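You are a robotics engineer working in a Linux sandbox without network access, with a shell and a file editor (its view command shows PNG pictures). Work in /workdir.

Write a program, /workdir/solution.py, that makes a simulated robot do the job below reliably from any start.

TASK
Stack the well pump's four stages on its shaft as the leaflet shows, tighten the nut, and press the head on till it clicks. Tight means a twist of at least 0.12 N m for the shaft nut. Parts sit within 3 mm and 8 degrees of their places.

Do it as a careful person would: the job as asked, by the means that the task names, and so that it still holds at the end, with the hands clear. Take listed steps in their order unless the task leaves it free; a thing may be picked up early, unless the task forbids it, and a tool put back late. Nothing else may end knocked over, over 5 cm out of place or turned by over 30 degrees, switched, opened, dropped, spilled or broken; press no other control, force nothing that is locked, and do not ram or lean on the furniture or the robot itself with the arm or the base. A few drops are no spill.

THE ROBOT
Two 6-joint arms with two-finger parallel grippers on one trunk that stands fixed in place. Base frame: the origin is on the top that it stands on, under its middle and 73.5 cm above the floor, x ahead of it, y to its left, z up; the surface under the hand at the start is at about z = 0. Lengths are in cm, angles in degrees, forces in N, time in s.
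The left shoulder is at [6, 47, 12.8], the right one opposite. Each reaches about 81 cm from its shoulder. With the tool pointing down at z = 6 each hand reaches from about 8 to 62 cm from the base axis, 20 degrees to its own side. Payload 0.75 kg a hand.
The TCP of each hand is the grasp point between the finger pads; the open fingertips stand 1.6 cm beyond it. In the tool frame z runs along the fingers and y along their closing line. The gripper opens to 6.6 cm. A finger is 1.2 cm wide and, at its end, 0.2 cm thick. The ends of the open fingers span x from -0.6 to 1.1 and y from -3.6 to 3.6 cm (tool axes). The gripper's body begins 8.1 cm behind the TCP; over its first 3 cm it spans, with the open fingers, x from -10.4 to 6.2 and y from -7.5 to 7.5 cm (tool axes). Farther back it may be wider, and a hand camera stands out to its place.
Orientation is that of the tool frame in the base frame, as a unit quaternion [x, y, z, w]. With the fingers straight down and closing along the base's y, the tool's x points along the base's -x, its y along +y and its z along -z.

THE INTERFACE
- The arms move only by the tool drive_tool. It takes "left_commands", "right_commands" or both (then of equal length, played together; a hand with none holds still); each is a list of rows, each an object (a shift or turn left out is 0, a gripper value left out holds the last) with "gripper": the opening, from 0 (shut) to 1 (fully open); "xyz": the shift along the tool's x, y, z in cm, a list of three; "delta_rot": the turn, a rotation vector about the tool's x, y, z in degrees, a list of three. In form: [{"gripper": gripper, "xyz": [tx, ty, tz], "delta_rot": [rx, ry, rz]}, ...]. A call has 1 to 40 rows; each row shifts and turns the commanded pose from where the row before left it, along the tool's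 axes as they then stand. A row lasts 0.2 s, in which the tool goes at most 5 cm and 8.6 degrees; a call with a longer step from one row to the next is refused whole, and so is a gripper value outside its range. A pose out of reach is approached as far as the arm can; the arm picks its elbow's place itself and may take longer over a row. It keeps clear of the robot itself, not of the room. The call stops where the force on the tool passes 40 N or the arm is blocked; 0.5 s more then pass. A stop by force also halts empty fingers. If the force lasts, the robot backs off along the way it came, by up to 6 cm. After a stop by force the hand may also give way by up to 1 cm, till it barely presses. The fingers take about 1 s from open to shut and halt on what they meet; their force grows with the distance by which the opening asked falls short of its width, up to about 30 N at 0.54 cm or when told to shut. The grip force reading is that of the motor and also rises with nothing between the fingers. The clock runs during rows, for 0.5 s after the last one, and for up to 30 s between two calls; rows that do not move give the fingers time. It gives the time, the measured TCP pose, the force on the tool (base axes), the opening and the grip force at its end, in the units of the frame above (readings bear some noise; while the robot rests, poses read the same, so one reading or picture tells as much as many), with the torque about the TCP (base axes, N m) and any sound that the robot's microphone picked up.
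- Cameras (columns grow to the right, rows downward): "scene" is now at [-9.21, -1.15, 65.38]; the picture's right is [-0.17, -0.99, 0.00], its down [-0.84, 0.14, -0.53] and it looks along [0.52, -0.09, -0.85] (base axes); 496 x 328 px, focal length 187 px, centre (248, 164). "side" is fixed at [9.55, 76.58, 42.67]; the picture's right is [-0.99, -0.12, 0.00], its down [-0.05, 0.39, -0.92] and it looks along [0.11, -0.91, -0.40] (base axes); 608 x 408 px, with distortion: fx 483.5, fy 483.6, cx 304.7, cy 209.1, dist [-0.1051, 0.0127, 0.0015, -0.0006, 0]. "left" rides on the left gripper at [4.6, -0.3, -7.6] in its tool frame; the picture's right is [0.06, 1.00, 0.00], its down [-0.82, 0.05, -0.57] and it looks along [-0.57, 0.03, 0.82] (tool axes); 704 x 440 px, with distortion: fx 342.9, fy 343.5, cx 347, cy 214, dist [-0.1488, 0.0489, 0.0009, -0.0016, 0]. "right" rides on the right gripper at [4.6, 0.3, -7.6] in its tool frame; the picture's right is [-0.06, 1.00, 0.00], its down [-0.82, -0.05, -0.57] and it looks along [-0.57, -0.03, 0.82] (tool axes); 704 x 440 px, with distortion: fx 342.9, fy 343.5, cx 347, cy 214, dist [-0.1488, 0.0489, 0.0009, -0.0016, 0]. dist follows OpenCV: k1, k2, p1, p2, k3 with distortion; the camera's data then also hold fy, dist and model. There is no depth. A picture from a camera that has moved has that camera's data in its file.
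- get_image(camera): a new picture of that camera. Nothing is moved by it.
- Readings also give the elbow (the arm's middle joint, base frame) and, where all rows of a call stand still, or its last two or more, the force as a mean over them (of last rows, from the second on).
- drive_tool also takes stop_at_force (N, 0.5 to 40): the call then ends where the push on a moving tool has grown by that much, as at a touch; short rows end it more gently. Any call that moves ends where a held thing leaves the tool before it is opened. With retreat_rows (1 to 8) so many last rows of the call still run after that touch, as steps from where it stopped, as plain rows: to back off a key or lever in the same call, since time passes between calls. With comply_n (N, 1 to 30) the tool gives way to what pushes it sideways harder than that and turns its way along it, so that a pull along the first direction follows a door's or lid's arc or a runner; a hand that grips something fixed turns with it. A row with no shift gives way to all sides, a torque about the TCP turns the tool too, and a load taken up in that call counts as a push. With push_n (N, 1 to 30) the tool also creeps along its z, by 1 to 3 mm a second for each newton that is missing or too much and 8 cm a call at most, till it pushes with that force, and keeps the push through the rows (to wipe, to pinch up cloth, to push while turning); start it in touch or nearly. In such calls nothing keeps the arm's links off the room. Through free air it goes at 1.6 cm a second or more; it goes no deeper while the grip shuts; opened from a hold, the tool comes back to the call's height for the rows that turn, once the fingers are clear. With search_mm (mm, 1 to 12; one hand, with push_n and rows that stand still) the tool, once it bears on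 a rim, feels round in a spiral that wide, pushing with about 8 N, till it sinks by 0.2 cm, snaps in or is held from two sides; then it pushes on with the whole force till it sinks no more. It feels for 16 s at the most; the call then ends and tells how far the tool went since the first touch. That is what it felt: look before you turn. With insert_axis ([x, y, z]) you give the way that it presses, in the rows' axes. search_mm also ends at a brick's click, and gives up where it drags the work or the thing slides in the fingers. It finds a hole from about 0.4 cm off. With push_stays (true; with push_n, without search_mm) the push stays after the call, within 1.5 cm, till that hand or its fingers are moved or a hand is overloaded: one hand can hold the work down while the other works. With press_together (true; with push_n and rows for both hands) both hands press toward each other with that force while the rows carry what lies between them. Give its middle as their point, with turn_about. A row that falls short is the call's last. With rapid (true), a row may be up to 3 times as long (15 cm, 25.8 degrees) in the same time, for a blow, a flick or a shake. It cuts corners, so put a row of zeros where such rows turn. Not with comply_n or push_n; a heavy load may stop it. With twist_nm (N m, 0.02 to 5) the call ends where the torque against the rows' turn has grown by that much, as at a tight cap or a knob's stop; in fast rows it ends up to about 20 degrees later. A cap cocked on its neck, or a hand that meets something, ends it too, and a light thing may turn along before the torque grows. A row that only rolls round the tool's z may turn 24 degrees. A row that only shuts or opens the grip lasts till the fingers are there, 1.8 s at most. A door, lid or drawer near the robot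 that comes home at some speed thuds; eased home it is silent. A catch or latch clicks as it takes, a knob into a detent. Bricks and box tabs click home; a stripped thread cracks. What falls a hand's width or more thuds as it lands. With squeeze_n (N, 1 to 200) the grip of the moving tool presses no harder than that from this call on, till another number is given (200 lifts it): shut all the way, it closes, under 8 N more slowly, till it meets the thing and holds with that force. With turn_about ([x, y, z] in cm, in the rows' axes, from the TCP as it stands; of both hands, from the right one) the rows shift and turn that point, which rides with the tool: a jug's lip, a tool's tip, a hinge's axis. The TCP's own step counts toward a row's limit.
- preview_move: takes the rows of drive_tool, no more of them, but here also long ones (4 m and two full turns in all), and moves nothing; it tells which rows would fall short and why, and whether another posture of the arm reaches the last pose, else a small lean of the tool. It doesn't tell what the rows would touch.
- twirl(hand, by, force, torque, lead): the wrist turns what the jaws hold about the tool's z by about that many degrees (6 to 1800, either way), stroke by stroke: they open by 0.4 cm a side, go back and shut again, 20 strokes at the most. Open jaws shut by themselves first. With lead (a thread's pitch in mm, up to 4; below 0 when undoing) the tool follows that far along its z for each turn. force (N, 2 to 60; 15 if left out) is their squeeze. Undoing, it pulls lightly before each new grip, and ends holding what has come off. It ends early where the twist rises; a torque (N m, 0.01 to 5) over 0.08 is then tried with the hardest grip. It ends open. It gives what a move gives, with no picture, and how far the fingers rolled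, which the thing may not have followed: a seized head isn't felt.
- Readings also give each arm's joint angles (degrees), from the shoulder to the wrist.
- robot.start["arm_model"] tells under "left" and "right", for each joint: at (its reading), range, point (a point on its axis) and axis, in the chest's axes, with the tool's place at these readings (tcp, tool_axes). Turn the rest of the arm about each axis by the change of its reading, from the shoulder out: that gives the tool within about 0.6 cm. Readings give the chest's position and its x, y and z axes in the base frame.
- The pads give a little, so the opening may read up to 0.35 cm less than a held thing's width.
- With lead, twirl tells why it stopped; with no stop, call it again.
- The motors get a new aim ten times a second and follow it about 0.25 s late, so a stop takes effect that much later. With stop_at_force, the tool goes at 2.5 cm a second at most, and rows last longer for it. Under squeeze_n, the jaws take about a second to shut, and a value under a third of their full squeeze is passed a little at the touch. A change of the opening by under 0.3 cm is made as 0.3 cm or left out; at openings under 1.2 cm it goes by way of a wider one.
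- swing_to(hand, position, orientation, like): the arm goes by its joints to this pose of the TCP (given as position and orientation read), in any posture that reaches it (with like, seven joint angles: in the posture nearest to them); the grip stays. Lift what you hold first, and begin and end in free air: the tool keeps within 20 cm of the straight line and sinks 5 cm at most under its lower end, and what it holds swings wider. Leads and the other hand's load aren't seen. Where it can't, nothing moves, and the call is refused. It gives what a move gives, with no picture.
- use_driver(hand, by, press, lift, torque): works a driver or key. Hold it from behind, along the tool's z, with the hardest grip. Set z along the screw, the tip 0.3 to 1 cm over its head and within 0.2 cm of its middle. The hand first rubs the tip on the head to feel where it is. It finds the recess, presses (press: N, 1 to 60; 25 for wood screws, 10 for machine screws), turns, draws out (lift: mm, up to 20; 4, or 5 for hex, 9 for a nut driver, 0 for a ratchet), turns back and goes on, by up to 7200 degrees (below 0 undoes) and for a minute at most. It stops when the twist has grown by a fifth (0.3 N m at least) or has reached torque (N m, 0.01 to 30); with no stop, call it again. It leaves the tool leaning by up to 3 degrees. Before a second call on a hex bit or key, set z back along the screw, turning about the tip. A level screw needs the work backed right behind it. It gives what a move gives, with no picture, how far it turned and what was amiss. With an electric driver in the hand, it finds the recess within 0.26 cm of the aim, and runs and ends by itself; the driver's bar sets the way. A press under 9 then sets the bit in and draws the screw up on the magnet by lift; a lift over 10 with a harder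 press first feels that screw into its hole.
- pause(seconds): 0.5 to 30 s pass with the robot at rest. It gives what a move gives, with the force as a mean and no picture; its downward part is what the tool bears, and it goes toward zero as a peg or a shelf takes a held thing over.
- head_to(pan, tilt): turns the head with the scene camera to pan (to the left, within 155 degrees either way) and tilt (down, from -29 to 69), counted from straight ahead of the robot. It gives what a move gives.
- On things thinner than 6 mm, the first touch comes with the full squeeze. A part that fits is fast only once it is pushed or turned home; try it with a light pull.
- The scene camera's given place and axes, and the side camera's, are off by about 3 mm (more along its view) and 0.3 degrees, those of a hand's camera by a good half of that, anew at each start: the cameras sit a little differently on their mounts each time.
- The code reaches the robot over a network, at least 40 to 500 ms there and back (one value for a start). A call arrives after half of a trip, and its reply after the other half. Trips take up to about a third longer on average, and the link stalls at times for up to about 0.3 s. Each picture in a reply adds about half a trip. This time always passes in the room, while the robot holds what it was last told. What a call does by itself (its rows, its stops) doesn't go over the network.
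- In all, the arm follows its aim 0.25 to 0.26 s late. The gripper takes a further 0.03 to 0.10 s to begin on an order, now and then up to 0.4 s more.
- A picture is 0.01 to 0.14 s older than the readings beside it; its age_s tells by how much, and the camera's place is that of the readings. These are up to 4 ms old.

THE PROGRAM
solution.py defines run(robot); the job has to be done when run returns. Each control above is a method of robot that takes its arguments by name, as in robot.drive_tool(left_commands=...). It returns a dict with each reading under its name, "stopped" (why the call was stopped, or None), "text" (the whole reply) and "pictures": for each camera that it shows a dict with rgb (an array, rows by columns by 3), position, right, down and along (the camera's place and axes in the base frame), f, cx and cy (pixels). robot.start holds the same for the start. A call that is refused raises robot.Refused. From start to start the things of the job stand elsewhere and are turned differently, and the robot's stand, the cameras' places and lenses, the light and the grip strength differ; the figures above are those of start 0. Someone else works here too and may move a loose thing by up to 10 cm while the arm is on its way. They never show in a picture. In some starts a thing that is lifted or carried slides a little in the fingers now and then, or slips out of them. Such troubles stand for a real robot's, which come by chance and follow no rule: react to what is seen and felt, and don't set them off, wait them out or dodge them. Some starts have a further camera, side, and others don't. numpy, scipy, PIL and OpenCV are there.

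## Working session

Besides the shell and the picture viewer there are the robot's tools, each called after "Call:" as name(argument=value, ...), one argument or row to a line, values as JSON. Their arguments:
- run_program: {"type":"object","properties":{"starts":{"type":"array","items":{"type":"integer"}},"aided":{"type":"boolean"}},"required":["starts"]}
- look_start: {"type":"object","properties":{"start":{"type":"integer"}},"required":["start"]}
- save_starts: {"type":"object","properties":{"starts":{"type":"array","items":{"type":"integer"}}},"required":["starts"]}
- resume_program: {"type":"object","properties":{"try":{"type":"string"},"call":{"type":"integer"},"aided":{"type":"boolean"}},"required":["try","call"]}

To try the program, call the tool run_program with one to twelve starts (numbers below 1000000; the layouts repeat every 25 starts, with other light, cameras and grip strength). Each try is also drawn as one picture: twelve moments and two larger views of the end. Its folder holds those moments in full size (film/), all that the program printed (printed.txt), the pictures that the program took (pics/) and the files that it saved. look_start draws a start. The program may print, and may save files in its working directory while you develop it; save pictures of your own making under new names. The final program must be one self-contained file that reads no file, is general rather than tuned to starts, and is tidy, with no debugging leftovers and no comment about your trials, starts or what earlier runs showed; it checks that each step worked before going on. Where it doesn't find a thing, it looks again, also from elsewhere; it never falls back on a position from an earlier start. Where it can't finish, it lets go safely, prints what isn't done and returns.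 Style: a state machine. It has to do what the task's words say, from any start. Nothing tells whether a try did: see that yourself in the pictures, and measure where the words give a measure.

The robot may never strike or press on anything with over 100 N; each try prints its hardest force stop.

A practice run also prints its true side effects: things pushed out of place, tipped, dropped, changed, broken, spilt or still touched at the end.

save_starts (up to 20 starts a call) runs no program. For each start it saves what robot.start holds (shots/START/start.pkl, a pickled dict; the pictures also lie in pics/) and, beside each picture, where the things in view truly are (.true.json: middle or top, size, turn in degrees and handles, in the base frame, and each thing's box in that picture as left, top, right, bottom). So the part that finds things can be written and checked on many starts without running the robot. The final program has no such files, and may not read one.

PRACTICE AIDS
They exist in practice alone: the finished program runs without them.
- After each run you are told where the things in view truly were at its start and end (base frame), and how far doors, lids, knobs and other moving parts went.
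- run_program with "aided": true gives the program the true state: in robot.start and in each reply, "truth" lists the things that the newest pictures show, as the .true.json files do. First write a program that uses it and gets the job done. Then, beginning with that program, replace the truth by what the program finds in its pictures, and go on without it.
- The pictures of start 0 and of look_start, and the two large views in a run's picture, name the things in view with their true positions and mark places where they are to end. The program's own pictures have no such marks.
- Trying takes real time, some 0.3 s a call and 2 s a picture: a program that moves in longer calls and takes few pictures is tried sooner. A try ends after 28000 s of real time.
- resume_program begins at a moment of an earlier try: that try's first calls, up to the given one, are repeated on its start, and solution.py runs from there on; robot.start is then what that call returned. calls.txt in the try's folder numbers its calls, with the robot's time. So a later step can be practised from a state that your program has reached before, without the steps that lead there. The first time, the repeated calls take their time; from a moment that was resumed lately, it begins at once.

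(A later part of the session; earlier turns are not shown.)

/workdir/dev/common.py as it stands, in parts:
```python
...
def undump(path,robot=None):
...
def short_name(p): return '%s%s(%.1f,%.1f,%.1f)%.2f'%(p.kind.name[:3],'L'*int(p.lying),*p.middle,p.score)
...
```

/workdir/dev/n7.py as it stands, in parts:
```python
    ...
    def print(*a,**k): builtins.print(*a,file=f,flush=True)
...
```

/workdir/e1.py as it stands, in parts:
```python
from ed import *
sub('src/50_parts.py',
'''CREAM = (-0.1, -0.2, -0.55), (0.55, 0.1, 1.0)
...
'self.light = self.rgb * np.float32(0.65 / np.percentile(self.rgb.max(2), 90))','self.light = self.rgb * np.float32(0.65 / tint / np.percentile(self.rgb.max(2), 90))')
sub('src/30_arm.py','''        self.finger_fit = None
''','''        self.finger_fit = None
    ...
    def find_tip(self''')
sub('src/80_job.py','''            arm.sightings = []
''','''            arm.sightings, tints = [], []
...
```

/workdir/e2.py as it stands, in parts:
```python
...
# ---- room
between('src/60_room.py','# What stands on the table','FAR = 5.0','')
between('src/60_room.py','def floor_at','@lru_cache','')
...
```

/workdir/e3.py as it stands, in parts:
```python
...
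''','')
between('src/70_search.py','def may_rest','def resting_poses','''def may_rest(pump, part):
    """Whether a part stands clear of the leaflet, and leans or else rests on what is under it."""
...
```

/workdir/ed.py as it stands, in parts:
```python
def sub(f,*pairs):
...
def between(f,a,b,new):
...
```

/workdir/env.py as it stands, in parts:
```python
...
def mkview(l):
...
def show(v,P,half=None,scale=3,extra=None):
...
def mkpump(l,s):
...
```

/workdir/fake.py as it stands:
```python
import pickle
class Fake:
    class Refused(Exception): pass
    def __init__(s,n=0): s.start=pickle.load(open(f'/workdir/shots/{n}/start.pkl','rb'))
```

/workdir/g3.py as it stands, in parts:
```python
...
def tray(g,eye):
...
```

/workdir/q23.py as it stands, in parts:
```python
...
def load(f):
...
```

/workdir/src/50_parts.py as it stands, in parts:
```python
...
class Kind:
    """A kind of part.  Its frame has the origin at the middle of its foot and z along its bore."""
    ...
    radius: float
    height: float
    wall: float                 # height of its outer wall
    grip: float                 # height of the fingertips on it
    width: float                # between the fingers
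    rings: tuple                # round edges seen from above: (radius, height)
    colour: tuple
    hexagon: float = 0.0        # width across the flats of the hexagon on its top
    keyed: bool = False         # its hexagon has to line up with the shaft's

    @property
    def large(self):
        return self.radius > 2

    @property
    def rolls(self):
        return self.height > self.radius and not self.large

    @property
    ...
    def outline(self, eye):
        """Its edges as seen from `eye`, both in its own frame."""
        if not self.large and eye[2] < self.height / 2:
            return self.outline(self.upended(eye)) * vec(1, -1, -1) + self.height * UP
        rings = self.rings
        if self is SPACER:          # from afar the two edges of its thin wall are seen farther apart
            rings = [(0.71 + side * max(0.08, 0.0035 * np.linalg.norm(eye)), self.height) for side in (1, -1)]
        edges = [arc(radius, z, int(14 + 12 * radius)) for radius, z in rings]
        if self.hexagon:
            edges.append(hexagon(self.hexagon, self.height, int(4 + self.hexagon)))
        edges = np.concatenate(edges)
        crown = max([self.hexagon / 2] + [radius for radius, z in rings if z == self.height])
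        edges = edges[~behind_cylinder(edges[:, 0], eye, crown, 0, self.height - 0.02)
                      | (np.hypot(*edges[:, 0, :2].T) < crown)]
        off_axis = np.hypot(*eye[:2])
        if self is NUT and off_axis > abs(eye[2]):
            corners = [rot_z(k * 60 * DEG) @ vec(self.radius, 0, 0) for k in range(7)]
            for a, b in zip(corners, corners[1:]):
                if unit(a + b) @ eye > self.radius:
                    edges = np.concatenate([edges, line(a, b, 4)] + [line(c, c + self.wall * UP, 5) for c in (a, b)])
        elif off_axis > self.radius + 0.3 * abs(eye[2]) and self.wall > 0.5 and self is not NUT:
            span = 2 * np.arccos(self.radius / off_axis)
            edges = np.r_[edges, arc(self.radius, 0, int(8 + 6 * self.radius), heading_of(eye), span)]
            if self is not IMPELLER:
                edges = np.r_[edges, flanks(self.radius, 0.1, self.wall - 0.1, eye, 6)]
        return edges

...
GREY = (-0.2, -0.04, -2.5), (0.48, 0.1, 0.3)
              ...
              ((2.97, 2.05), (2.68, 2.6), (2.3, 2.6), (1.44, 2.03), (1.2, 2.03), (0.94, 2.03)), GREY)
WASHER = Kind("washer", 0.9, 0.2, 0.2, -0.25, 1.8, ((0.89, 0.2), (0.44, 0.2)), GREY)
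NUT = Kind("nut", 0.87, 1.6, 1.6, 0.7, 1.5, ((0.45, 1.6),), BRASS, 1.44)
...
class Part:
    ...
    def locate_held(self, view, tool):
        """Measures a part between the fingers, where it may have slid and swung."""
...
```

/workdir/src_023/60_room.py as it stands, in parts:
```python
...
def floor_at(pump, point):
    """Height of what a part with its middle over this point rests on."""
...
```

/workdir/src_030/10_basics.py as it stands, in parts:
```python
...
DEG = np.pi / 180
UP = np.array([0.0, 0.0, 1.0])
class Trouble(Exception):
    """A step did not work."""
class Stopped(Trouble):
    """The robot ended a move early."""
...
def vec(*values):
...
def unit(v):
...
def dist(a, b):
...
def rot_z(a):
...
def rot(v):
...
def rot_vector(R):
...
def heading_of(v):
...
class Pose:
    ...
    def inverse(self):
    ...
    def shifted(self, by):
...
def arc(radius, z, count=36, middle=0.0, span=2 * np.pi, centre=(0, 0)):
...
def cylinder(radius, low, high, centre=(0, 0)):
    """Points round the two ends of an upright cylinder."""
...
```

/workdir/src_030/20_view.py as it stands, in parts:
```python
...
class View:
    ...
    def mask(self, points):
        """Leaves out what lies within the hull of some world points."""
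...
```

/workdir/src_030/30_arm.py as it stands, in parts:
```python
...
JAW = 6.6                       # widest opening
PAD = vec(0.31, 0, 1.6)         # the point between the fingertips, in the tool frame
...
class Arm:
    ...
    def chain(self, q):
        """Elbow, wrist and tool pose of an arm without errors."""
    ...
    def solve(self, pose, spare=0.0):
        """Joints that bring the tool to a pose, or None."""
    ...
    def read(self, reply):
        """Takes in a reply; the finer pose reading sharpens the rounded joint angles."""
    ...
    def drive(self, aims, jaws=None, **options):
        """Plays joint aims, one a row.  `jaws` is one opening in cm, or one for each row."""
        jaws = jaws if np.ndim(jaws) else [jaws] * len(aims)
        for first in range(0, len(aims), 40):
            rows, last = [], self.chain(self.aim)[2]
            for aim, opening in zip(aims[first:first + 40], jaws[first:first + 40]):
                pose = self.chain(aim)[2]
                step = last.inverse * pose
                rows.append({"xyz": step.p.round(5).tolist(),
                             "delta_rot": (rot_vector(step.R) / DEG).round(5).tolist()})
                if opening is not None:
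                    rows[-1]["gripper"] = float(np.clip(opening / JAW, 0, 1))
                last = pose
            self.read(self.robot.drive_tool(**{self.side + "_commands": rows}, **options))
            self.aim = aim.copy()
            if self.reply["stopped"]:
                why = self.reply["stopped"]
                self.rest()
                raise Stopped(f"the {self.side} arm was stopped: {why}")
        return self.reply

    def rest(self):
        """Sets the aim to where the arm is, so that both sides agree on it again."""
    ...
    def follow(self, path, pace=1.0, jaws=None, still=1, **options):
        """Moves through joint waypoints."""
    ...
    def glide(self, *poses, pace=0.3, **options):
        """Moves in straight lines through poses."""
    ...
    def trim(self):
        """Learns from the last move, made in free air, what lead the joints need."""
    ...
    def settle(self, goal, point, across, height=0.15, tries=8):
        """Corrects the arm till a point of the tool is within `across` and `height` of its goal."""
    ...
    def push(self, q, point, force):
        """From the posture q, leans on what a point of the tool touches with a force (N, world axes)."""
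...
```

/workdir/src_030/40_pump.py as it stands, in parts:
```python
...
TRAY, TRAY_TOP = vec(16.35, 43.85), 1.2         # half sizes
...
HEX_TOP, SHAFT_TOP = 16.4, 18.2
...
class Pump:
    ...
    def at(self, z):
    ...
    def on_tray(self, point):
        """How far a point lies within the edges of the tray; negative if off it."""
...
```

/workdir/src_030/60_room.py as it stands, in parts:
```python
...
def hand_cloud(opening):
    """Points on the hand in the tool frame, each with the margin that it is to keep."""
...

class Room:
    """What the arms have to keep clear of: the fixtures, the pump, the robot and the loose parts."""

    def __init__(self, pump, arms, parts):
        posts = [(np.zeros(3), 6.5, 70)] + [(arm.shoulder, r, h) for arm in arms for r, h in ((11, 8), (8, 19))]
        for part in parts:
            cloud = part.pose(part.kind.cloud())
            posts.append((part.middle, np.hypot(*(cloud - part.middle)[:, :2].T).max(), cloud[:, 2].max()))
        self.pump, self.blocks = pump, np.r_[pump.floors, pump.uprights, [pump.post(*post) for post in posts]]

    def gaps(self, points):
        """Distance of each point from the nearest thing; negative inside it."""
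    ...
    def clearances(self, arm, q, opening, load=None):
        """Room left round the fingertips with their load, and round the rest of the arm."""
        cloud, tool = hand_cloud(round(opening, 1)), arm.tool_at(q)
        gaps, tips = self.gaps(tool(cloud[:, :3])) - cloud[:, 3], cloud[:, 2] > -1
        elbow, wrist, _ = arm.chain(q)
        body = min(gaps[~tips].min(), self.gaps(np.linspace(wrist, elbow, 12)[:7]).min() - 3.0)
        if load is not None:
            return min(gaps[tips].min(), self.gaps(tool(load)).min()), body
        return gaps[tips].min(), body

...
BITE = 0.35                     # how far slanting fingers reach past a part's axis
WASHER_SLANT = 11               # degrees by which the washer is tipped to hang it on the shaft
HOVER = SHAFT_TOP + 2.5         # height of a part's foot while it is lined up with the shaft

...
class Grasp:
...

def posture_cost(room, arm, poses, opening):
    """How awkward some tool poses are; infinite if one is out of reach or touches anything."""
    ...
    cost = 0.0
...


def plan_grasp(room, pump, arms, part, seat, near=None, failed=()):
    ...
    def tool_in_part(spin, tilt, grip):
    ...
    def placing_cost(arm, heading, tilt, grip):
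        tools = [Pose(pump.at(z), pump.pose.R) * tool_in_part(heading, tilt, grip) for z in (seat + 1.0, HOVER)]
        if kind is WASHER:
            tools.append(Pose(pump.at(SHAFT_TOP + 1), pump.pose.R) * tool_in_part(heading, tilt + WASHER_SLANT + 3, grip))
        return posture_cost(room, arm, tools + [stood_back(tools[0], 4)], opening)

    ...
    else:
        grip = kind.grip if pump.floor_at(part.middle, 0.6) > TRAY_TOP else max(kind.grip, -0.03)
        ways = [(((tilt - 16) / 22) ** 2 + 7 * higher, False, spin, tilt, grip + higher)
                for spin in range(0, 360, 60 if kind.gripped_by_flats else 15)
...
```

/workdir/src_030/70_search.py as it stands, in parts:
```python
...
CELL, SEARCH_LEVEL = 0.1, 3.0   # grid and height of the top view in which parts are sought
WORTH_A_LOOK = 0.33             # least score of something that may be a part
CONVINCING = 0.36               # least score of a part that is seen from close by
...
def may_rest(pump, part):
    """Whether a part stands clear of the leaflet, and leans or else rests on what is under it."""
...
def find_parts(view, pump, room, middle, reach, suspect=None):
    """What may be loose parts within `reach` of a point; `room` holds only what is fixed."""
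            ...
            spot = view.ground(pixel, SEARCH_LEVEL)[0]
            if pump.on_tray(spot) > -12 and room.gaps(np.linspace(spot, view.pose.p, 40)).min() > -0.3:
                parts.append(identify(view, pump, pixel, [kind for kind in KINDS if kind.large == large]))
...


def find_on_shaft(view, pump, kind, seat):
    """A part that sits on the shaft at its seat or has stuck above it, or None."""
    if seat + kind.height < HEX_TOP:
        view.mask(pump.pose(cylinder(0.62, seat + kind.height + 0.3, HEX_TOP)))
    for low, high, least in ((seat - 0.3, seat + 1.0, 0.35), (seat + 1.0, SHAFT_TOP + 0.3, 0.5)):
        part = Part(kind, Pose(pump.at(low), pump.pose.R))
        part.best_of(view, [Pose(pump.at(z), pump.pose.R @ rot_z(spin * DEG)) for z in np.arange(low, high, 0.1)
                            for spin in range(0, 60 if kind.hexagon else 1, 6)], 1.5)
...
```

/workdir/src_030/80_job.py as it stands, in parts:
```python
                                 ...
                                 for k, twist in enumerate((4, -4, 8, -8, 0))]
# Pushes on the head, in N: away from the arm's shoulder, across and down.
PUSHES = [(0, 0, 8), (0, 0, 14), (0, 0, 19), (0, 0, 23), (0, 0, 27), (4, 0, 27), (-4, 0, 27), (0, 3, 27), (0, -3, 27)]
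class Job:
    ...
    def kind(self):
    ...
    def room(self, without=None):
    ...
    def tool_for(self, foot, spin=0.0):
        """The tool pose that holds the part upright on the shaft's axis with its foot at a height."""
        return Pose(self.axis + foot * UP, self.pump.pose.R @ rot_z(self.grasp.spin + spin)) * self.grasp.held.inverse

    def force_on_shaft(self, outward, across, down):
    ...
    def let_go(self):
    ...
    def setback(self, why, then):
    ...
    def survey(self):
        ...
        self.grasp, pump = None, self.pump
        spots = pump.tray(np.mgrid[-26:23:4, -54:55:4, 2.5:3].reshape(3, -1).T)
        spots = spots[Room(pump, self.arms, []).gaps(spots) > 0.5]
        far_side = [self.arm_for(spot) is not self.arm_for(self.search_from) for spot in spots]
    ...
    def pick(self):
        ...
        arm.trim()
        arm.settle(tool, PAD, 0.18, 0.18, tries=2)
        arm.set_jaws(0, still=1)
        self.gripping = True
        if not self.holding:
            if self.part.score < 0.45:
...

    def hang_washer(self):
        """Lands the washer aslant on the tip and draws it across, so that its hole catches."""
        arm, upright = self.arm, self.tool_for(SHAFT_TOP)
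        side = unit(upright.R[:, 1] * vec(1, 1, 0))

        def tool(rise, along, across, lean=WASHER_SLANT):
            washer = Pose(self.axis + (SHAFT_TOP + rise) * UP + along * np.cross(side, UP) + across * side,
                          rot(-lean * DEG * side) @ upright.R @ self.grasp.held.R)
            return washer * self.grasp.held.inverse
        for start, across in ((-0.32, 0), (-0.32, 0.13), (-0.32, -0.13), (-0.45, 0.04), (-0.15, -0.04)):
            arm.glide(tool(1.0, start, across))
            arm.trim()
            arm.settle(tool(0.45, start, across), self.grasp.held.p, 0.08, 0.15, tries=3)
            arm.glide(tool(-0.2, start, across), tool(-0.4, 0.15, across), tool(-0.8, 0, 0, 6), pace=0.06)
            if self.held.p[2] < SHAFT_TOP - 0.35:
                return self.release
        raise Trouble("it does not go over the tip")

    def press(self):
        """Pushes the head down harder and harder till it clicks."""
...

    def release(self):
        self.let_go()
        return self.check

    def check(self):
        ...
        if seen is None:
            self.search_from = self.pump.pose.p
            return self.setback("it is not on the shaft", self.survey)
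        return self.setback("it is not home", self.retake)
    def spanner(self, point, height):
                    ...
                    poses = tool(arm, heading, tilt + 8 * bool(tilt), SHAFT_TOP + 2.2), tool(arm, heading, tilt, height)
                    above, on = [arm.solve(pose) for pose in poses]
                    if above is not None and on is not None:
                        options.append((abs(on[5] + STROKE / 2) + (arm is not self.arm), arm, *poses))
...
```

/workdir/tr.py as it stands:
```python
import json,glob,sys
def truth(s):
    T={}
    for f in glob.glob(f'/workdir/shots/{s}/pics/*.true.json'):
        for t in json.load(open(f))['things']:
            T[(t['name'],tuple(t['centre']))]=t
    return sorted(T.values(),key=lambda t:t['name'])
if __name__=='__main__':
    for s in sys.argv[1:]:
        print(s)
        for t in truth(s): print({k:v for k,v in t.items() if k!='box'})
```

View /workdir/v.png

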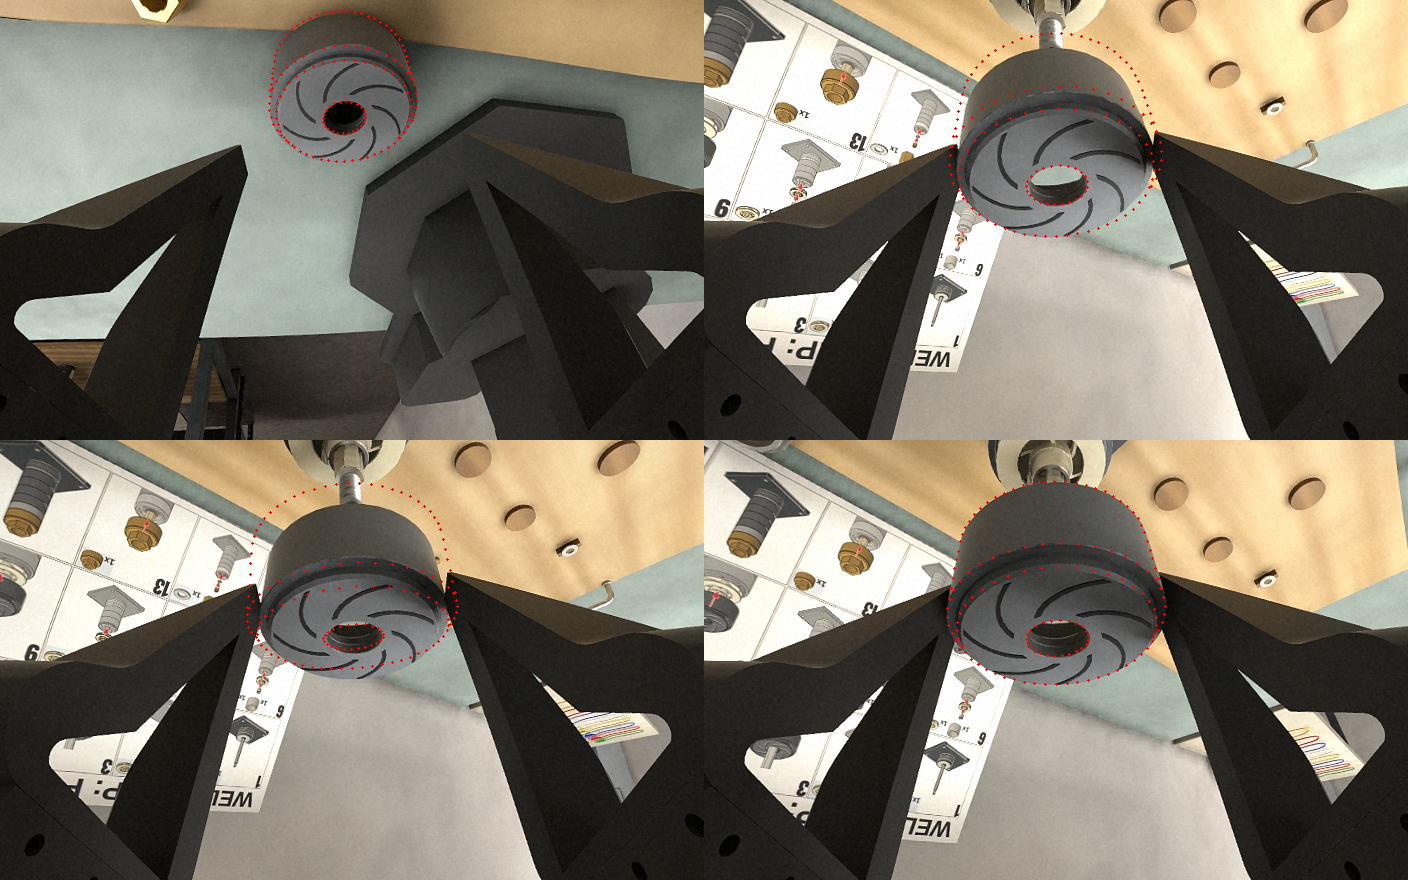

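```bash
cd /workdir && for r in runs/029_* runs/030_*; do echo ${r:5} $(awk '/tighten 15/{f=1} /torque_up 15/{f=0} f' $r/log.txt | grep "^    roll" | sed 's/.*roll \[\([^]]*\)\].*/\1/' | awk '{printf "%s ", $3}') $(grep -A1 "^    before rest" $r/log.txt | grep -B1 "roll" | grep "before" | sed 's/.*q5 //' | awk '{printf "| %s ", $1}'); done; echo; for r in runs/029_* runs/030_*; do echo ${r:5} $(awk '/press 16/{f=1} f' $r/log.txt | grep "push" | tail -1 | cut -c1-100) $(awk '/press 16/{f=1} f' $r/log.txt | grep "head.*rise" | sed 's/.*lean/lean/'); done
```

```text
029_start202 17.99 18.02 18.07 17.86 17.74 17.65 17.59 17.42 17.39 | 109.7 | -96.8 | -89.2
029_start204 18.05 17.9 17.77 17.81 17.72 17.81 17.73 17.94 17.3 | 101.9 | -124.2 | -124.8
029_start205 18.28 18.37 18.25 17.91 17.83 17.77 17.71 17.65 17.67 | -109.3 | -95.6 | -97.1
029_start206
029_start208
029_start212 17.95 17.95 18.2 18.25 17.7 17.85 17.81 17.34 17.49 17.43 | -117.0 | -59.8 | -118.2
029_start213 18. 17.91 17.83 17.75 18.3 17.7 17.54 17.88 17.38 18.39 | -114.4 | -119.5 | -120.2
029_start215 17.9 18.37 17.78 18.01 17.53 17.65 17.41 17.81 | 112.2 | -113.3 | -114.1
029_start217 18.03 17.94 17.82 17.77 17.71 17.67 17.66 17.62 17.58 17.64 | -105.5 | -76.3 | -70.8
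029_start219 18.51 17.99 17.92 18.07 17.99 17.66 17.75 17.52 17.45 17.63 17.68 | -108.8 | -36.9 | -95.1
029_start221 18.16 18.01 17.74 17.63 17.63 17.57 17.58 17.61 17.56 17.69 | -101.2 | -35.3 | -86.7
029_start222 18.14 17.95 17.8 17.7 17.73 17.57 17.63 17.63 17.59 | 113.0 | -99.8 | -92.7
030_start300 17.87 17.89 17.92 17.98 17.74 17.57 17.49 17.45 17.35 | 117.1 | -91.0 | -84.5
030_start303 18.15 17.8 17.76 17.67 17.76 17.79 17.72 17.71 17.61 17.46 | -103.1 | -65.3 | -115.9
030_start306 18.23 18.03 17.9 17.82 17.8 17.83 17.87 17.79 17.58 17.48 | -92.2 | -61.5 | -112.6
030_start307 18.01 18.17 17.75 17.85 17.97 17.77 17.62 17.57 | 89.8 | -134.4 | -79.2
030_start308 18.01 17.89 17.74 18.07 17.74 17.57 17.57 17.53 17.52 17.61 | -116.4 | -47.6 | -115.7
030_start310 17.92 18.04 17.97 17.82 18.17 18.42 17.77 17.33 17.6 | -120.3 | -107.6 | -104.7
030_start314
030_start316 18.31 18.01 17.88 17.84 17.78 17.46 17.58 17.4 17.5 17.35 17.32 | -119.1 | -64.6 | -114.8
030_start318 18.21 17.71 17.87 18.3 18.26 18.45 18.3 17.7 17.15 | -104.2 | -98.9 | -102.7
030_start320 18.09 17.99 17.93 17.92 17.84 17.76 17.75 17.73 | 120.9 | -113.5 | -114.8
030_start323 18.03 18.13 18.03 17.64 17.77 17.83 17.62 17.48 17.36 | 122.8 | -58.8 | -119.1
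030_start324 18.07 18.07 17.97 17.89 17.9 17.86 17.82 17.75 17.59 | 123.7 | -68.8 | -62.9

029_start202 push [ 1.9 2.3 -19. ] [-0.01 -0.02 16.72] lean 0.4 snap lean 0.4 sc 0.74 tooltilt 16 rise -0.05
029_start204 push [ 2.6 4.1 -19. ] [-0.01 -0.01 16.74] lean 0.2 snap lean 0.1 sc 0.73 tooltilt 22 rise -0.04
029_start205 push [ 1.8 2.2 -19. ] [-0.08 -0.11 16.67] lean 0.9 snap lean 0.5 sc 0.67 tooltilt 16 rise -0.06
029_start206
029_start208
029_start212 push [ 2.5 3.9 -19. ] [ 0. 0.11 16.72] lean 0.3 snap lean 0.5 sc 0.71 tooltilt 21 rise -0.05
029_start213 push [ 2.6 4. -19. ] [ 0.04 0.03 16.72] lean 0.5 snap lean 0.1 sc 0.69 tooltilt 22 rise 0.00
029_start215 push [ 3.4 5.5 -19. ] [-0.05 0.03 16.69] lean 0.4 snap lean 0.4 sc 0.73 tooltilt 28 rise -0.05
029_start217 push [ 1.9 2.3 -19. ] [-0.03 0.02 16.69] lean 0.5 snap lean 0.6 sc 0.72 tooltilt 16 rise -0.05
029_start219 push [ 3.3 6. -19. ] [-0.17 0.01 16.68] lean 0.7 snap lean 0.2 sc 0.71 tooltilt 32 rise -0.00
029_start221 push [ 1.8 2.3 -19. ] [-0.04 -0.06 16.67] lean 0.5 snap lean 0.4 sc 0.70 tooltilt 16 rise -0.07
029_start222 push [ 2. 2.2 -19. ] [-0.02 -0.05 16.77] lean 0.8 snap lean 1.2 sc 0.73 tooltilt 16 rise 0.03
030_start300 push [ 1.9 2.5 -19. ] [-0.02 -0.05 16.67] lean 0.6 snap lean 0.6 sc 0.71 tooltilt 16 rise -0.03
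030_start303 push [ 1.8 2.3 -19. ] [-0.02 -0.07 16.68] lean 0.3 snap lean 0.6 sc 0.65 tooltilt 16 rise -0.04
030_start306 push [ 3.3 6. -19. ] [-0.13 -0.07 16.74] lean 0.6 snap lean 0.3 sc 0.71 tooltilt 32 rise -0.02
030_start307 push [ 2.4 3. -23. ] [-0.04 -0.05 16.77] lean 0.6 snap lean 1.5 sc 0.71 tooltilt 16 rise 0.02
030_start308 push [ 2.5 3.9 -19. ] [-0.03 -0. 16.67] lean 0.4 snap lean 0.2 sc 0.70 tooltilt 22 rise -0.11
030_start310 push [ 3.3 5.6 -19. ] [ 0.09 -0.04 16.71] lean 0.5 snap lean 0.2 sc 0.74 tooltilt 28 rise -0.04
030_start314
030_start316 push [ 2.8 4. -19. ] [-0.04 0.07 16.65] lean 0.6 snap lean 0.1 sc 0.71 tooltilt 22 rise -0.07
030_start318 push [ 3.1 4.9 -23. ] [-0.11 -0.05 16.71] lean 0.3 snap lean 0.4 sc 0.72 tooltilt 22 rise -0.05
030_start320 push [ 2. 2.5 -19. ] [ 0.02 -0.01 16.72] lean 1.1 snap lean 0.8 sc 0.70 tooltilt 16 rise -0.06
030_start323 push [ 1.8 2.3 -19. ] [-0.06 -0.07 16.71] lean 0.3 snap lean 0.3 sc 0.70 tooltilt 16 rise -0.06
030_start324 push [ 1.8 2.3 -19. ] [-0.08 -0.1 16.74] lean 0.5 snap lean 1.4 sc 0.69 tooltilt 16 rise 0.01
```

```bash
cd /workdir && python3 - <<'E'
from ed import *
sub('src/30_arm.py',
'''            if self.reply["stopped"]:
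                why = self.reply["stopped"]
                self.rest()
                raise Stopped(f"the {self.side} arm was stopped: {why}")
''','''            why = self.reply["stopped"] or ("out of reach" in self.reply["text"] and "it fell short")
            if why:
                self.rest()
                raise Stopped(f"the {self.side} arm was stopped: {why}")
''')
sub('src/50_parts.py',
'''    keyed: bool = False         # its hexagon has to line up with the shaft's
''','''    keyed: bool = False         # its hexagon has to line up with the shaft's
    slant: int = 0              # degrees by which it is tipped as it is set on the shaft
''',
'''        elif off_axis > self.radius + 0.3 * abs(eye[2]) and self.wall > 0.5 and self is not NUT:
            span = 2 * np.arccos(self.radius / off_axis)
''','''        elif self is WASHER and off_axis > 0.4 * abs(eye[2]):
            (rim, _), (hole, _) = rings
            edges = np.r_[edges, arc(rim, 0, 14, heading_of(eye), 2.6), arc(hole, 0, 8, heading_of(-eye), 2.0)]
        elif off_axis > self.radius + 0.3 * abs(eye[2]) and self not in (NUT, WASHER):
            span = 2 * np.arccos(self.radius / off_axis)
''',
'''WASHER = Kind("washer", 0.9, 0.2, 0.2, -0.25, 1.8, ((0.89, 0.2), (0.44, 0.2)), GREY)''',
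'''WASHER = Kind("washer", 0.9, 0.175, 0.175, -0.25, 1.8, ((0.85, 0.175), (0.45, 0.175)), GREY, slant=11)''')
sub('src/60_room.py',
'''class Room:
''','''def room_at_base(arm, tool):
    """How far the open hand stays from the arm's base, as the robot reckons when it guards itself."""
    cloud = hand_cloud(JAW)
    x, y, z = (tool(cloud[:, :3]) - arm.shoulder * vec(1, 1, 0)).T
    return np.min(np.maximum(np.hypot(x, y) - 11.3, z - 8) - cloud[:, 3])


class Room:
''',
'''        elbow, wrist, _ = arm.chain(q)
        body = min(gaps[~tips].min(), self.gaps(np.linspace(wrist, elbow, 12)[:7]).min() - 3.0)
''','''        elbow, wrist, as_read = arm.chain(q)
        forearm = self.gaps(np.linspace(wrist, elbow, 12)[:7]).min() - 3.0
        body = min(gaps[~tips].min(), forearm, room_at_base(arm, as_read))
''',
'''WASHER_SLANT = 11               # degrees by which the washer is tipped to hang it on the shaft
''','',
'''        tools = [Pose(pump.at(z), pump.pose.R) * tool_in_part(heading, tilt, grip) for z in (seat + 1.0, HOVER)]
        if kind is WASHER:
            tools.append(Pose(pump.at(SHAFT_TOP + 1), pump.pose.R) * tool_in_part(heading, tilt + WASHER_SLANT + 3, grip))
''','''        tool = tool_in_part(heading, tilt + kind.slant, grip)
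        tools = [Pose(pump.at(z), pump.pose.R) * tool for z in (seat + 1.0, HOVER)]
''',
'''        grip = kind.grip if pump.floor_at(part.middle, 0.6) > TRAY_TOP else max(kind.grip, -0.03)
''','''        grip = 0.0 if flat_on_floor(pump, part) else kind.grip
''',
'''def posture_cost(''','''def flat_on_floor(pump, part):
    """Whether a part is so thin and lies so low that the fingertips have to touch the floor beside it."""
    return part.kind.grip < 0 and pump.floor_at(part.middle, 0.6) <= TRAY_TOP


def posture_cost(''')
sub('src/70_search.py',
'''            if pump.on_tray(spot) > -12 and room.gaps''','''            if spot[0] > NEAR_EDGE and room.gaps''',
'''WORTH_A_LOOK =''','''NEAR_EDGE = 5.0                 # nothing is sought nearer to the robot than this
WORTH_A_LOOK =''')
sub('src/80_job.py',
'''# Pushes on the head''','''# Where the washer is landed on the tip, in turn: along the way that it is then drawn, and across it.
LANDINGS = [(-0.4, 0), (-0.4, 0.13), (-0.4, -0.13), (-0.55, 0.04), (-0.2, -0.04)]
# Pushes on the head''',
'''        """The tool pose that holds the part upright on the shaft's axis with its foot at a height."""
        return Pose(self.axis + foot * UP, self.pump.pose.R @ rot_z(self.grasp.spin + spin)) * self.grasp.held.inverse
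''','''        """The tool pose that holds the part on the shaft's axis with its foot at a height."""
        held = self.grasp.held
        R = self.pump.pose.R @ rot_z(self.grasp.spin + spin) @ rot(-self.kind.slant * DEG * held.R[1])
        return Pose(self.axis + foot * UP, R) * held.inverse
''',
'''        spots = pump.tray(np.mgrid[-26:23:4, -54:55:4, 2.5:3].reshape(3, -1).T)
''','''        spots = np.mgrid[NEAR_EDGE + 4:58:4, -68:69:4, 2.5:3].reshape(3, -1).T
''',
'''        arm.settle(tool, PAD, 0.18, 0.18, tries=2)
''','''        arm.settle(tool, PAD, 0.18, 0.18, tries=2)
        if flat_on_floor(self.pump, self.part):
            arm.push(arm.joints, PAD, -2 * UP)
''',
'''    def release(self):
        self.let_go()
''','''    def release(self):
        self.search_from = self.pump.pose.p
        self.let_go()
''',
'''            self.search_from = self.pump.pose.p
            return self.setback("it is not on the shaft"''','''            return self.setback("it is not on the shaft"''',
'''[arm.solve(pose) for pose in poses]
                    if above''','''[arm.solve(pose, spare=0.6) for pose in poses]
                    if above''')
between('src/80_job.py','    def hang_washer(self):','    def press(self):','''    def hang_washer(self):
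        """Lands the washer aslant on the tip and draws it across, so that its hole catches."""
        arm, side = self.arm, unit(self.tool_for(SHAFT_TOP).R[:, 1] * vec(1, 1, 0))

        def tool(rise, along, across):
            return self.tool_for(SHAFT_TOP + rise).shifted(along * np.cross(side, UP) + across * side)
        for along, across in LANDINGS:
            arm.glide(tool(1.0, along, across))
            arm.trim()
            arm.settle(tool(0.45, along, across), self.grasp.held.p, 0.08, 0.15, tries=3)
            arm.glide(tool(-0.2, along, across), tool(-0.4, 0.15, across), tool(-0.8, 0, 0), pace=0.06)
            if self.held.p[2] < SHAFT_TOP - 0.35:
                return self.release
        raise Trouble("it does not go over the tip")

''')
E
cat ed.py; grep -n "def press" -B3 -A3 src/80_job.py; cat > q38.py <<'E'
exec(open('/workdir/env.py').read())
import re
W=undump('washer.pkl'); COL={r[5:17]:ref for r,ref,_ in pickle.load(open('col.pkl','rb')) if ref}
o=collections.defaultdict(list)
for r,l in W:
    if r in COL: p=COL[r][l['side']][1]; l['tint']=p/p.mean()
    s=int(re.search(r'start(\d+)',r).group(1)); v=mkview(l); pump=mkpump(l,s)
    if l['state']=='line_up':
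        P=Part(WASHER,l['tool']*l['held']); P.locate_held(v,l['tool']); d=l['tool'].inverse*P.pose; e=l['held']
        o['held'].append((P.score,*(d.p-e.p),(rot_vector(d.R@e.R.T)/DEG)[1],s))
    elif l['state']=='inspect':
        P=Part(WASHER,l['part'].pose); m=P.middle
        F=[q for q in find_parts(v,pump,Room(pump,arms,[]),m,8,P) if dist(q.middle,m)<2.5 and q.kind is WASHER]
        o['inspect'].append((F[0].score,*(pump.tray.inverse(F[0].middle)-vec(-3,31.5,2.09)),0,s) if F else (0,0,0,0,0,s))
    else:
        pump.follow(v,1.5,(1.05,16.8,17.9)); P=find_on_shaft(v,pump,WASHER,16.8); o['check'].append((P.score,P.pose.p[2]-16.8,P.lean/DEG,0,0,s) if P else (0,0,0,0,0,s))
for k,x in o.items():
    x=np.array(sorted(x)); print('RES',k,len(x),np.median(x,0).round(2),np.std(x[x[:,0]>0],0).round(2)); [print('RES   ',r.round(2)) for r in x[:5]]
    if k=='held': print('RES swings',np.sort(x[:,4]).round()[[0,1,2,-3,-2,-1]])
E
python3 q38.py 2>&1 | grep -v follow | tail -30
```

```text
def sub(f,*pairs):
    f='/workdir/'+f; s=open(f).read()
    for a,b in zip(pairs[::2],pairs[1::2]):
        assert a in s,(f,a)
        s=s.replace(a,b)
    open(f,'w').write(s)
def between(f,a,b,new):
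    f='/workdir/'+f; s=open(f).read(); i=s.index(a); j=s.index(b,i) if b else len(s)
    open(f,'w').write(s[:i]+new+s[j:])
393-                return self.release
394-        raise Trouble("it does not go over the tip")
395-
396:    def press(self):
397-        """Pushes the head down harder and harder till it clicks."""
398-        arm, start = self.arm, self.arm.joints
399-        arm.heard = ""
RES inspect 43 [  0.61  -0.03  -0.03   0.06   0.   202.  ] [  0.04   0.12   0.07   0.04   0.   105.58]
RES    [  0.   0.   0.   0.   0. 103.]
RES    [  0.   0.   0.   0.   0. 221.]
RES    [  0.   0.   0.   0.   0. 307.]
RES    [  0.53  -0.09  -0.1    0.     0.   314.  ]
RES    [  0.55  -0.11  -0.08  -0.02   0.   120.  ]
RES held 41 [  0.68  -0.08   0.     0.02  -0.59 205.  ] [  0.06   0.07   0.01   0.05   3.93 105.89]
RES    [  0.48  -0.04  -0.03   0.06  22.79 103.  ]
RES    [  0.52  -0.04   0.01  -0.01  -0.69 314.  ]
RES    [ 0.55 -0.19 -0.01 -0.   -0.32  7.  ]
RES    [  0.56  -0.12   0.02   0.08  -1.37 222.  ]
RES    [  0.58  -0.08  -0.     0.     4.42 219.  ]
RES swings [-6. -4. -3.  3.  4. 23.]
RES check 42 [  0.4    0.     1.58   0.     0.   208.5 ] [  0.05   0.13   0.99   0.     0.   111.15]
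RES    [  0.   0.   0.   0.   0. 109.]
RES    [  0.   0.   0.   0.   0. 120.]
RES    [  0.   0.   0.   0.   0. 213.]
RES    [  0.   0.   0.   0.   0. 314.]
RES    [  0.   0.   0.   0.   0. 314.]
```

```bash
cd /workdir && cat > q39.py <<'E'
exec(open('/workdir/env.py').read())
import re
from PIL import Image
W=undump('washer.pkl'); COL={r[5:17]:ref for r,ref,_ in pickle.load(open('col.pkl','rb')) if ref}
ims=[]; k=0
SC=[]; _oc=Part.off_colour
def oc(s,v): o=_oc(s,v); SC.append((Part(s.kind,s.pose,s.score),o)); return o
Part.off_colour=oc
for r,l in W:
    if r in COL: p=COL[r][l['side']][1]; l['tint']=p/p.mean()
    s=int(re.search(r'start(\d+)',r).group(1)); v=mkview(l); pump=mkpump(l,s)
    if l['state']=='inspect' and s in(103,221,307):
        P=Part(WASHER,l['part'].pose); m=P.middle
        F=[q for q in find_parts(v,pump,Room(pump,arms,[]),m,8,P) if dist(q.middle,m)<2.5]
        print('RES',s,[short_name(q) for q in F],short_name(P),may_rest(pump,P)); ims.append(np.asarray(show(v,P,35,4))[:280,:280])
    elif l['state']=='check' and s in(109,120,213,300,303,306,307,308,310,316,318,320):
        pump.follow(v,1.5,(1.05,16.8,17.9)); SC.clear(); find_on_shaft(v,pump,WASHER,16.8); P,o=SC[0]; print('RES',s,'%.2f %.2f'%(P.score,o),P.pose.p[2].round(2))
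        ims.append(np.asarray(show(v,P,35,4))[:280,:280])
ims+=[ims[0]*0]*(-len(ims)%6)
Image.fromarray(np.concatenate([np.concatenate(ims[i:i+6],1) for i in range(0,len(ims),6)],0)).save('v.png')
E
python3 q39.py 2>&1 | grep -v follow | tail -30
```

```text
RES 103 ['spa(31.6,21.8,2.7)0.45'] was(32.9,21.5,2.1)0.58 True
RES 109 0.32 0.00 16.66
RES 120 0.35 0.00 16.83
RES 213 0.32 0.00 16.74
RES 221 ['spa(30.8,21.7,2.6)0.44'] was(32.1,21.7,2.1)0.58 True
RES 300 0.38 0.00 16.71
RES 303 0.41 0.00 16.82
RES 306 0.51 0.00 17.09
RES 307 ['spa(30.9,21.9,2.7)0.45'] was(32.0,21.6,2.2)0.59 True
RES 307 0.40 0.00 16.78
RES 308 0.43 0.00 16.85
RES 310 0.40 0.00 16.84
RES 316 0.42 0.00 16.87
RES 318 0.41 0.00 16.91
RES 320 0.35 0.00 16.83
```

View /workdir/v.png

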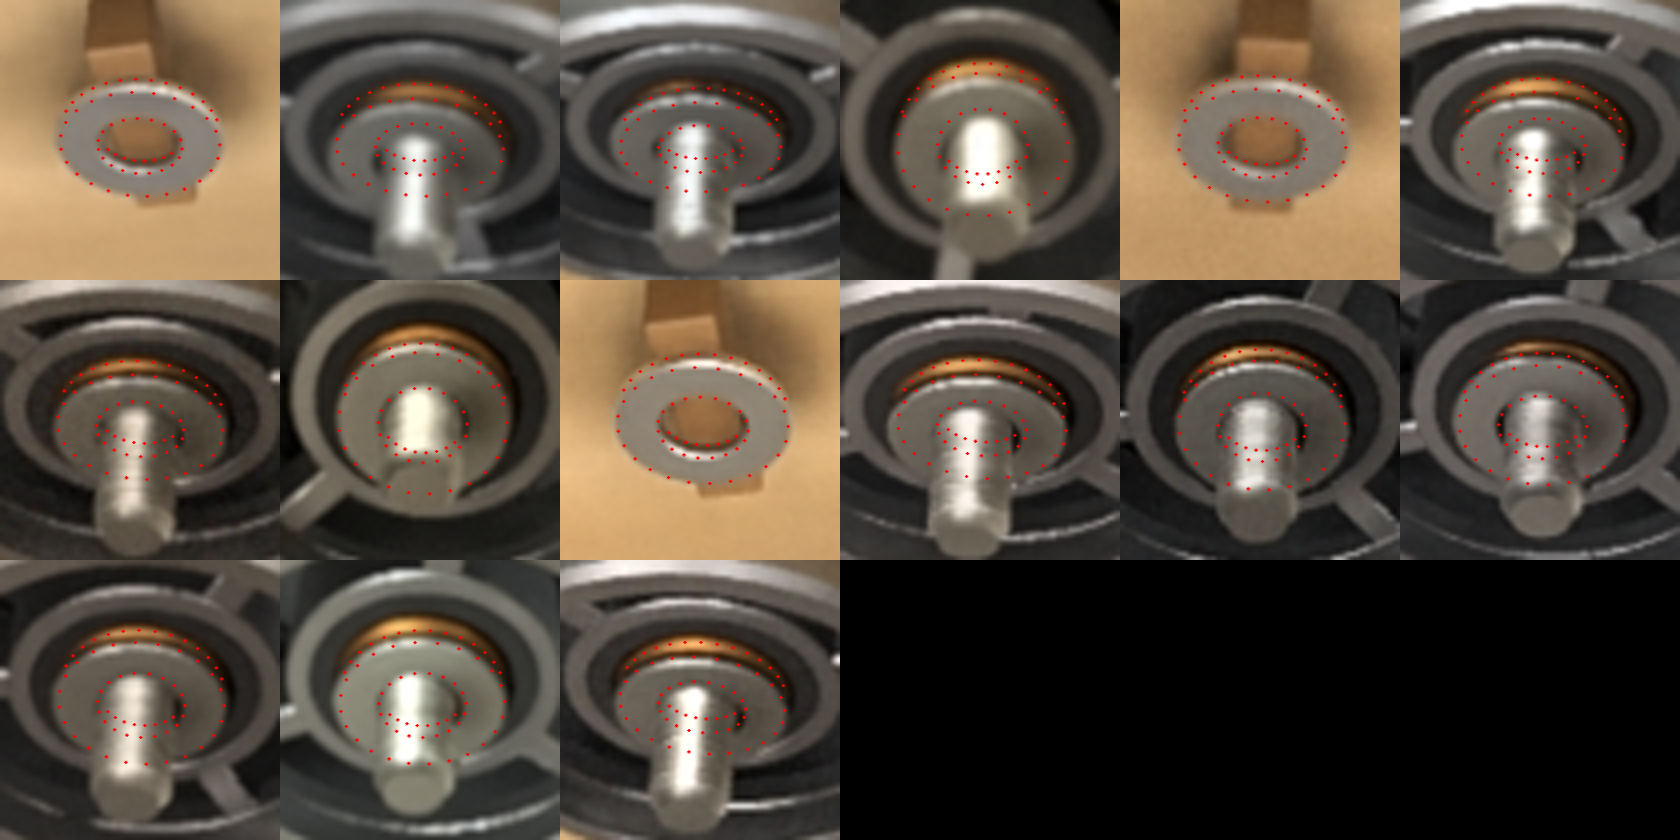

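```bash
cd /workdir && python3 - <<'E'
from ed import *
sub('src/50_parts.py',
'''        elif self is WASHER and off_axis > 0.4 * abs(eye[2]):
''','''        elif self is WASHER and off_axis > 0.4 * abs(eye[2]) and np.linalg.norm(eye) < 12:
''')
sub('src/70_search.py',
'''        view.mask(pump.pose(cylinder(0.62, seat + kind.height + 0.3, HEX_TOP)))
''','''        view.mask(pump.pose(cylinder(0.62, seat + kind.height + 0.3, HEX_TOP)))
    if kind is WASHER:
        view.mask(pump.pose(cylinder(0.4, seat + 0.6, SHAFT_TOP)))
''')
s=open('q38.py').read()
s=s.replace("""    else:
        pump.follow""","""        o['dist'].append((dist(v.pose.p,m),0,0,0,0,s))
    else:
        pump.follow""")
s=s.replace("""    elif l['state']=='inspect':""","""        o['disth'].append((-dist(v.pose.p,P.middle),0,0,0,0,s))
    elif l['state']=='inspect':""").replace("np.std(x[x[:,0]>0],0)","np.std(x[x[:,0]!=0],0)")
open('q38.py','w').write(s)
E
python3 q38.py 2>&1 | grep -v follow | tail -34
```

```text
RES inspect 43 [  0.56   0.     0.     0.02   0.   202.  ] [  0.08   0.17   0.06   0.04   0.   107.42]
RES    [0. 0. 0. 0. 0. 0.]
RES    [  0.   0.   0.   0.   0. 103.]
RES    [  0.   0.   0.   0.   0. 107.]
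RES    [  0.   0.   0.   0.   0. 109.]
RES    [  0.   0.   0.   0.   0. 111.]
RES dist 43 [ 14.65   0.     0.     0.     0.   202.  ] [  0.24   0.     0.     0.     0.   104.59]
RES    [14.13  0.    0.    0.    0.   14.  ]
RES    [ 14.19   0.     0.     0.     0.   114.  ]
RES    [ 14.28   0.     0.     0.     0.   107.  ]
RES    [14.28  0.    0.    0.    0.    0.  ]
RES    [ 14.3   0.    0.    0.    0.  217. ]
RES held 41 [  0.68  -0.08   0.     0.02  -0.59 205.  ] [  0.06   0.07   0.01   0.05   3.93 105.89]
RES    [  0.48  -0.04  -0.03   0.06  22.79 103.  ]
RES    [  0.52  -0.04   0.01  -0.01  -0.69 314.  ]
RES    [ 0.55 -0.19 -0.01 -0.   -0.32  7.  ]
RES    [  0.56  -0.12   0.02   0.08  -1.37 222.  ]
RES    [  0.58  -0.08  -0.     0.     4.42 219.  ]
RES swings [-6. -4. -3.  3.  4. 23.]
RES disth 41 [ -9.96   0.     0.     0.     0.   205.  ] [  0.24   0.     0.     0.     0.   105.89]
RES    [-10.57   0.     0.     0.     0.   222.  ]
RES    [-10.46   0.     0.     0.     0.   103.  ]
RES    [-10.37   0.     0.     0.     0.   103.  ]
RES    [-10.28   0.     0.     0.     0.   110.  ]
RES    [-10.23   0.     0.     0.     0.   205.  ]
RES check 42 [  0.5    0.02   2.13   0.     0.   208.5 ] [  0.07   0.11   0.72   0.     0.   108.87]
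RES    [  0.   0.   0.   0.   0. 314.]
RES    [  0.   0.   0.   0.   0. 314.]
RES    [  0.   0.   0.   0.   0. 314.]
RES    [  0.35  -0.36   0.56   0.     0.   103.  ]
RES    [  0.4   -0.32   3.09   0.     0.   222.  ]
```

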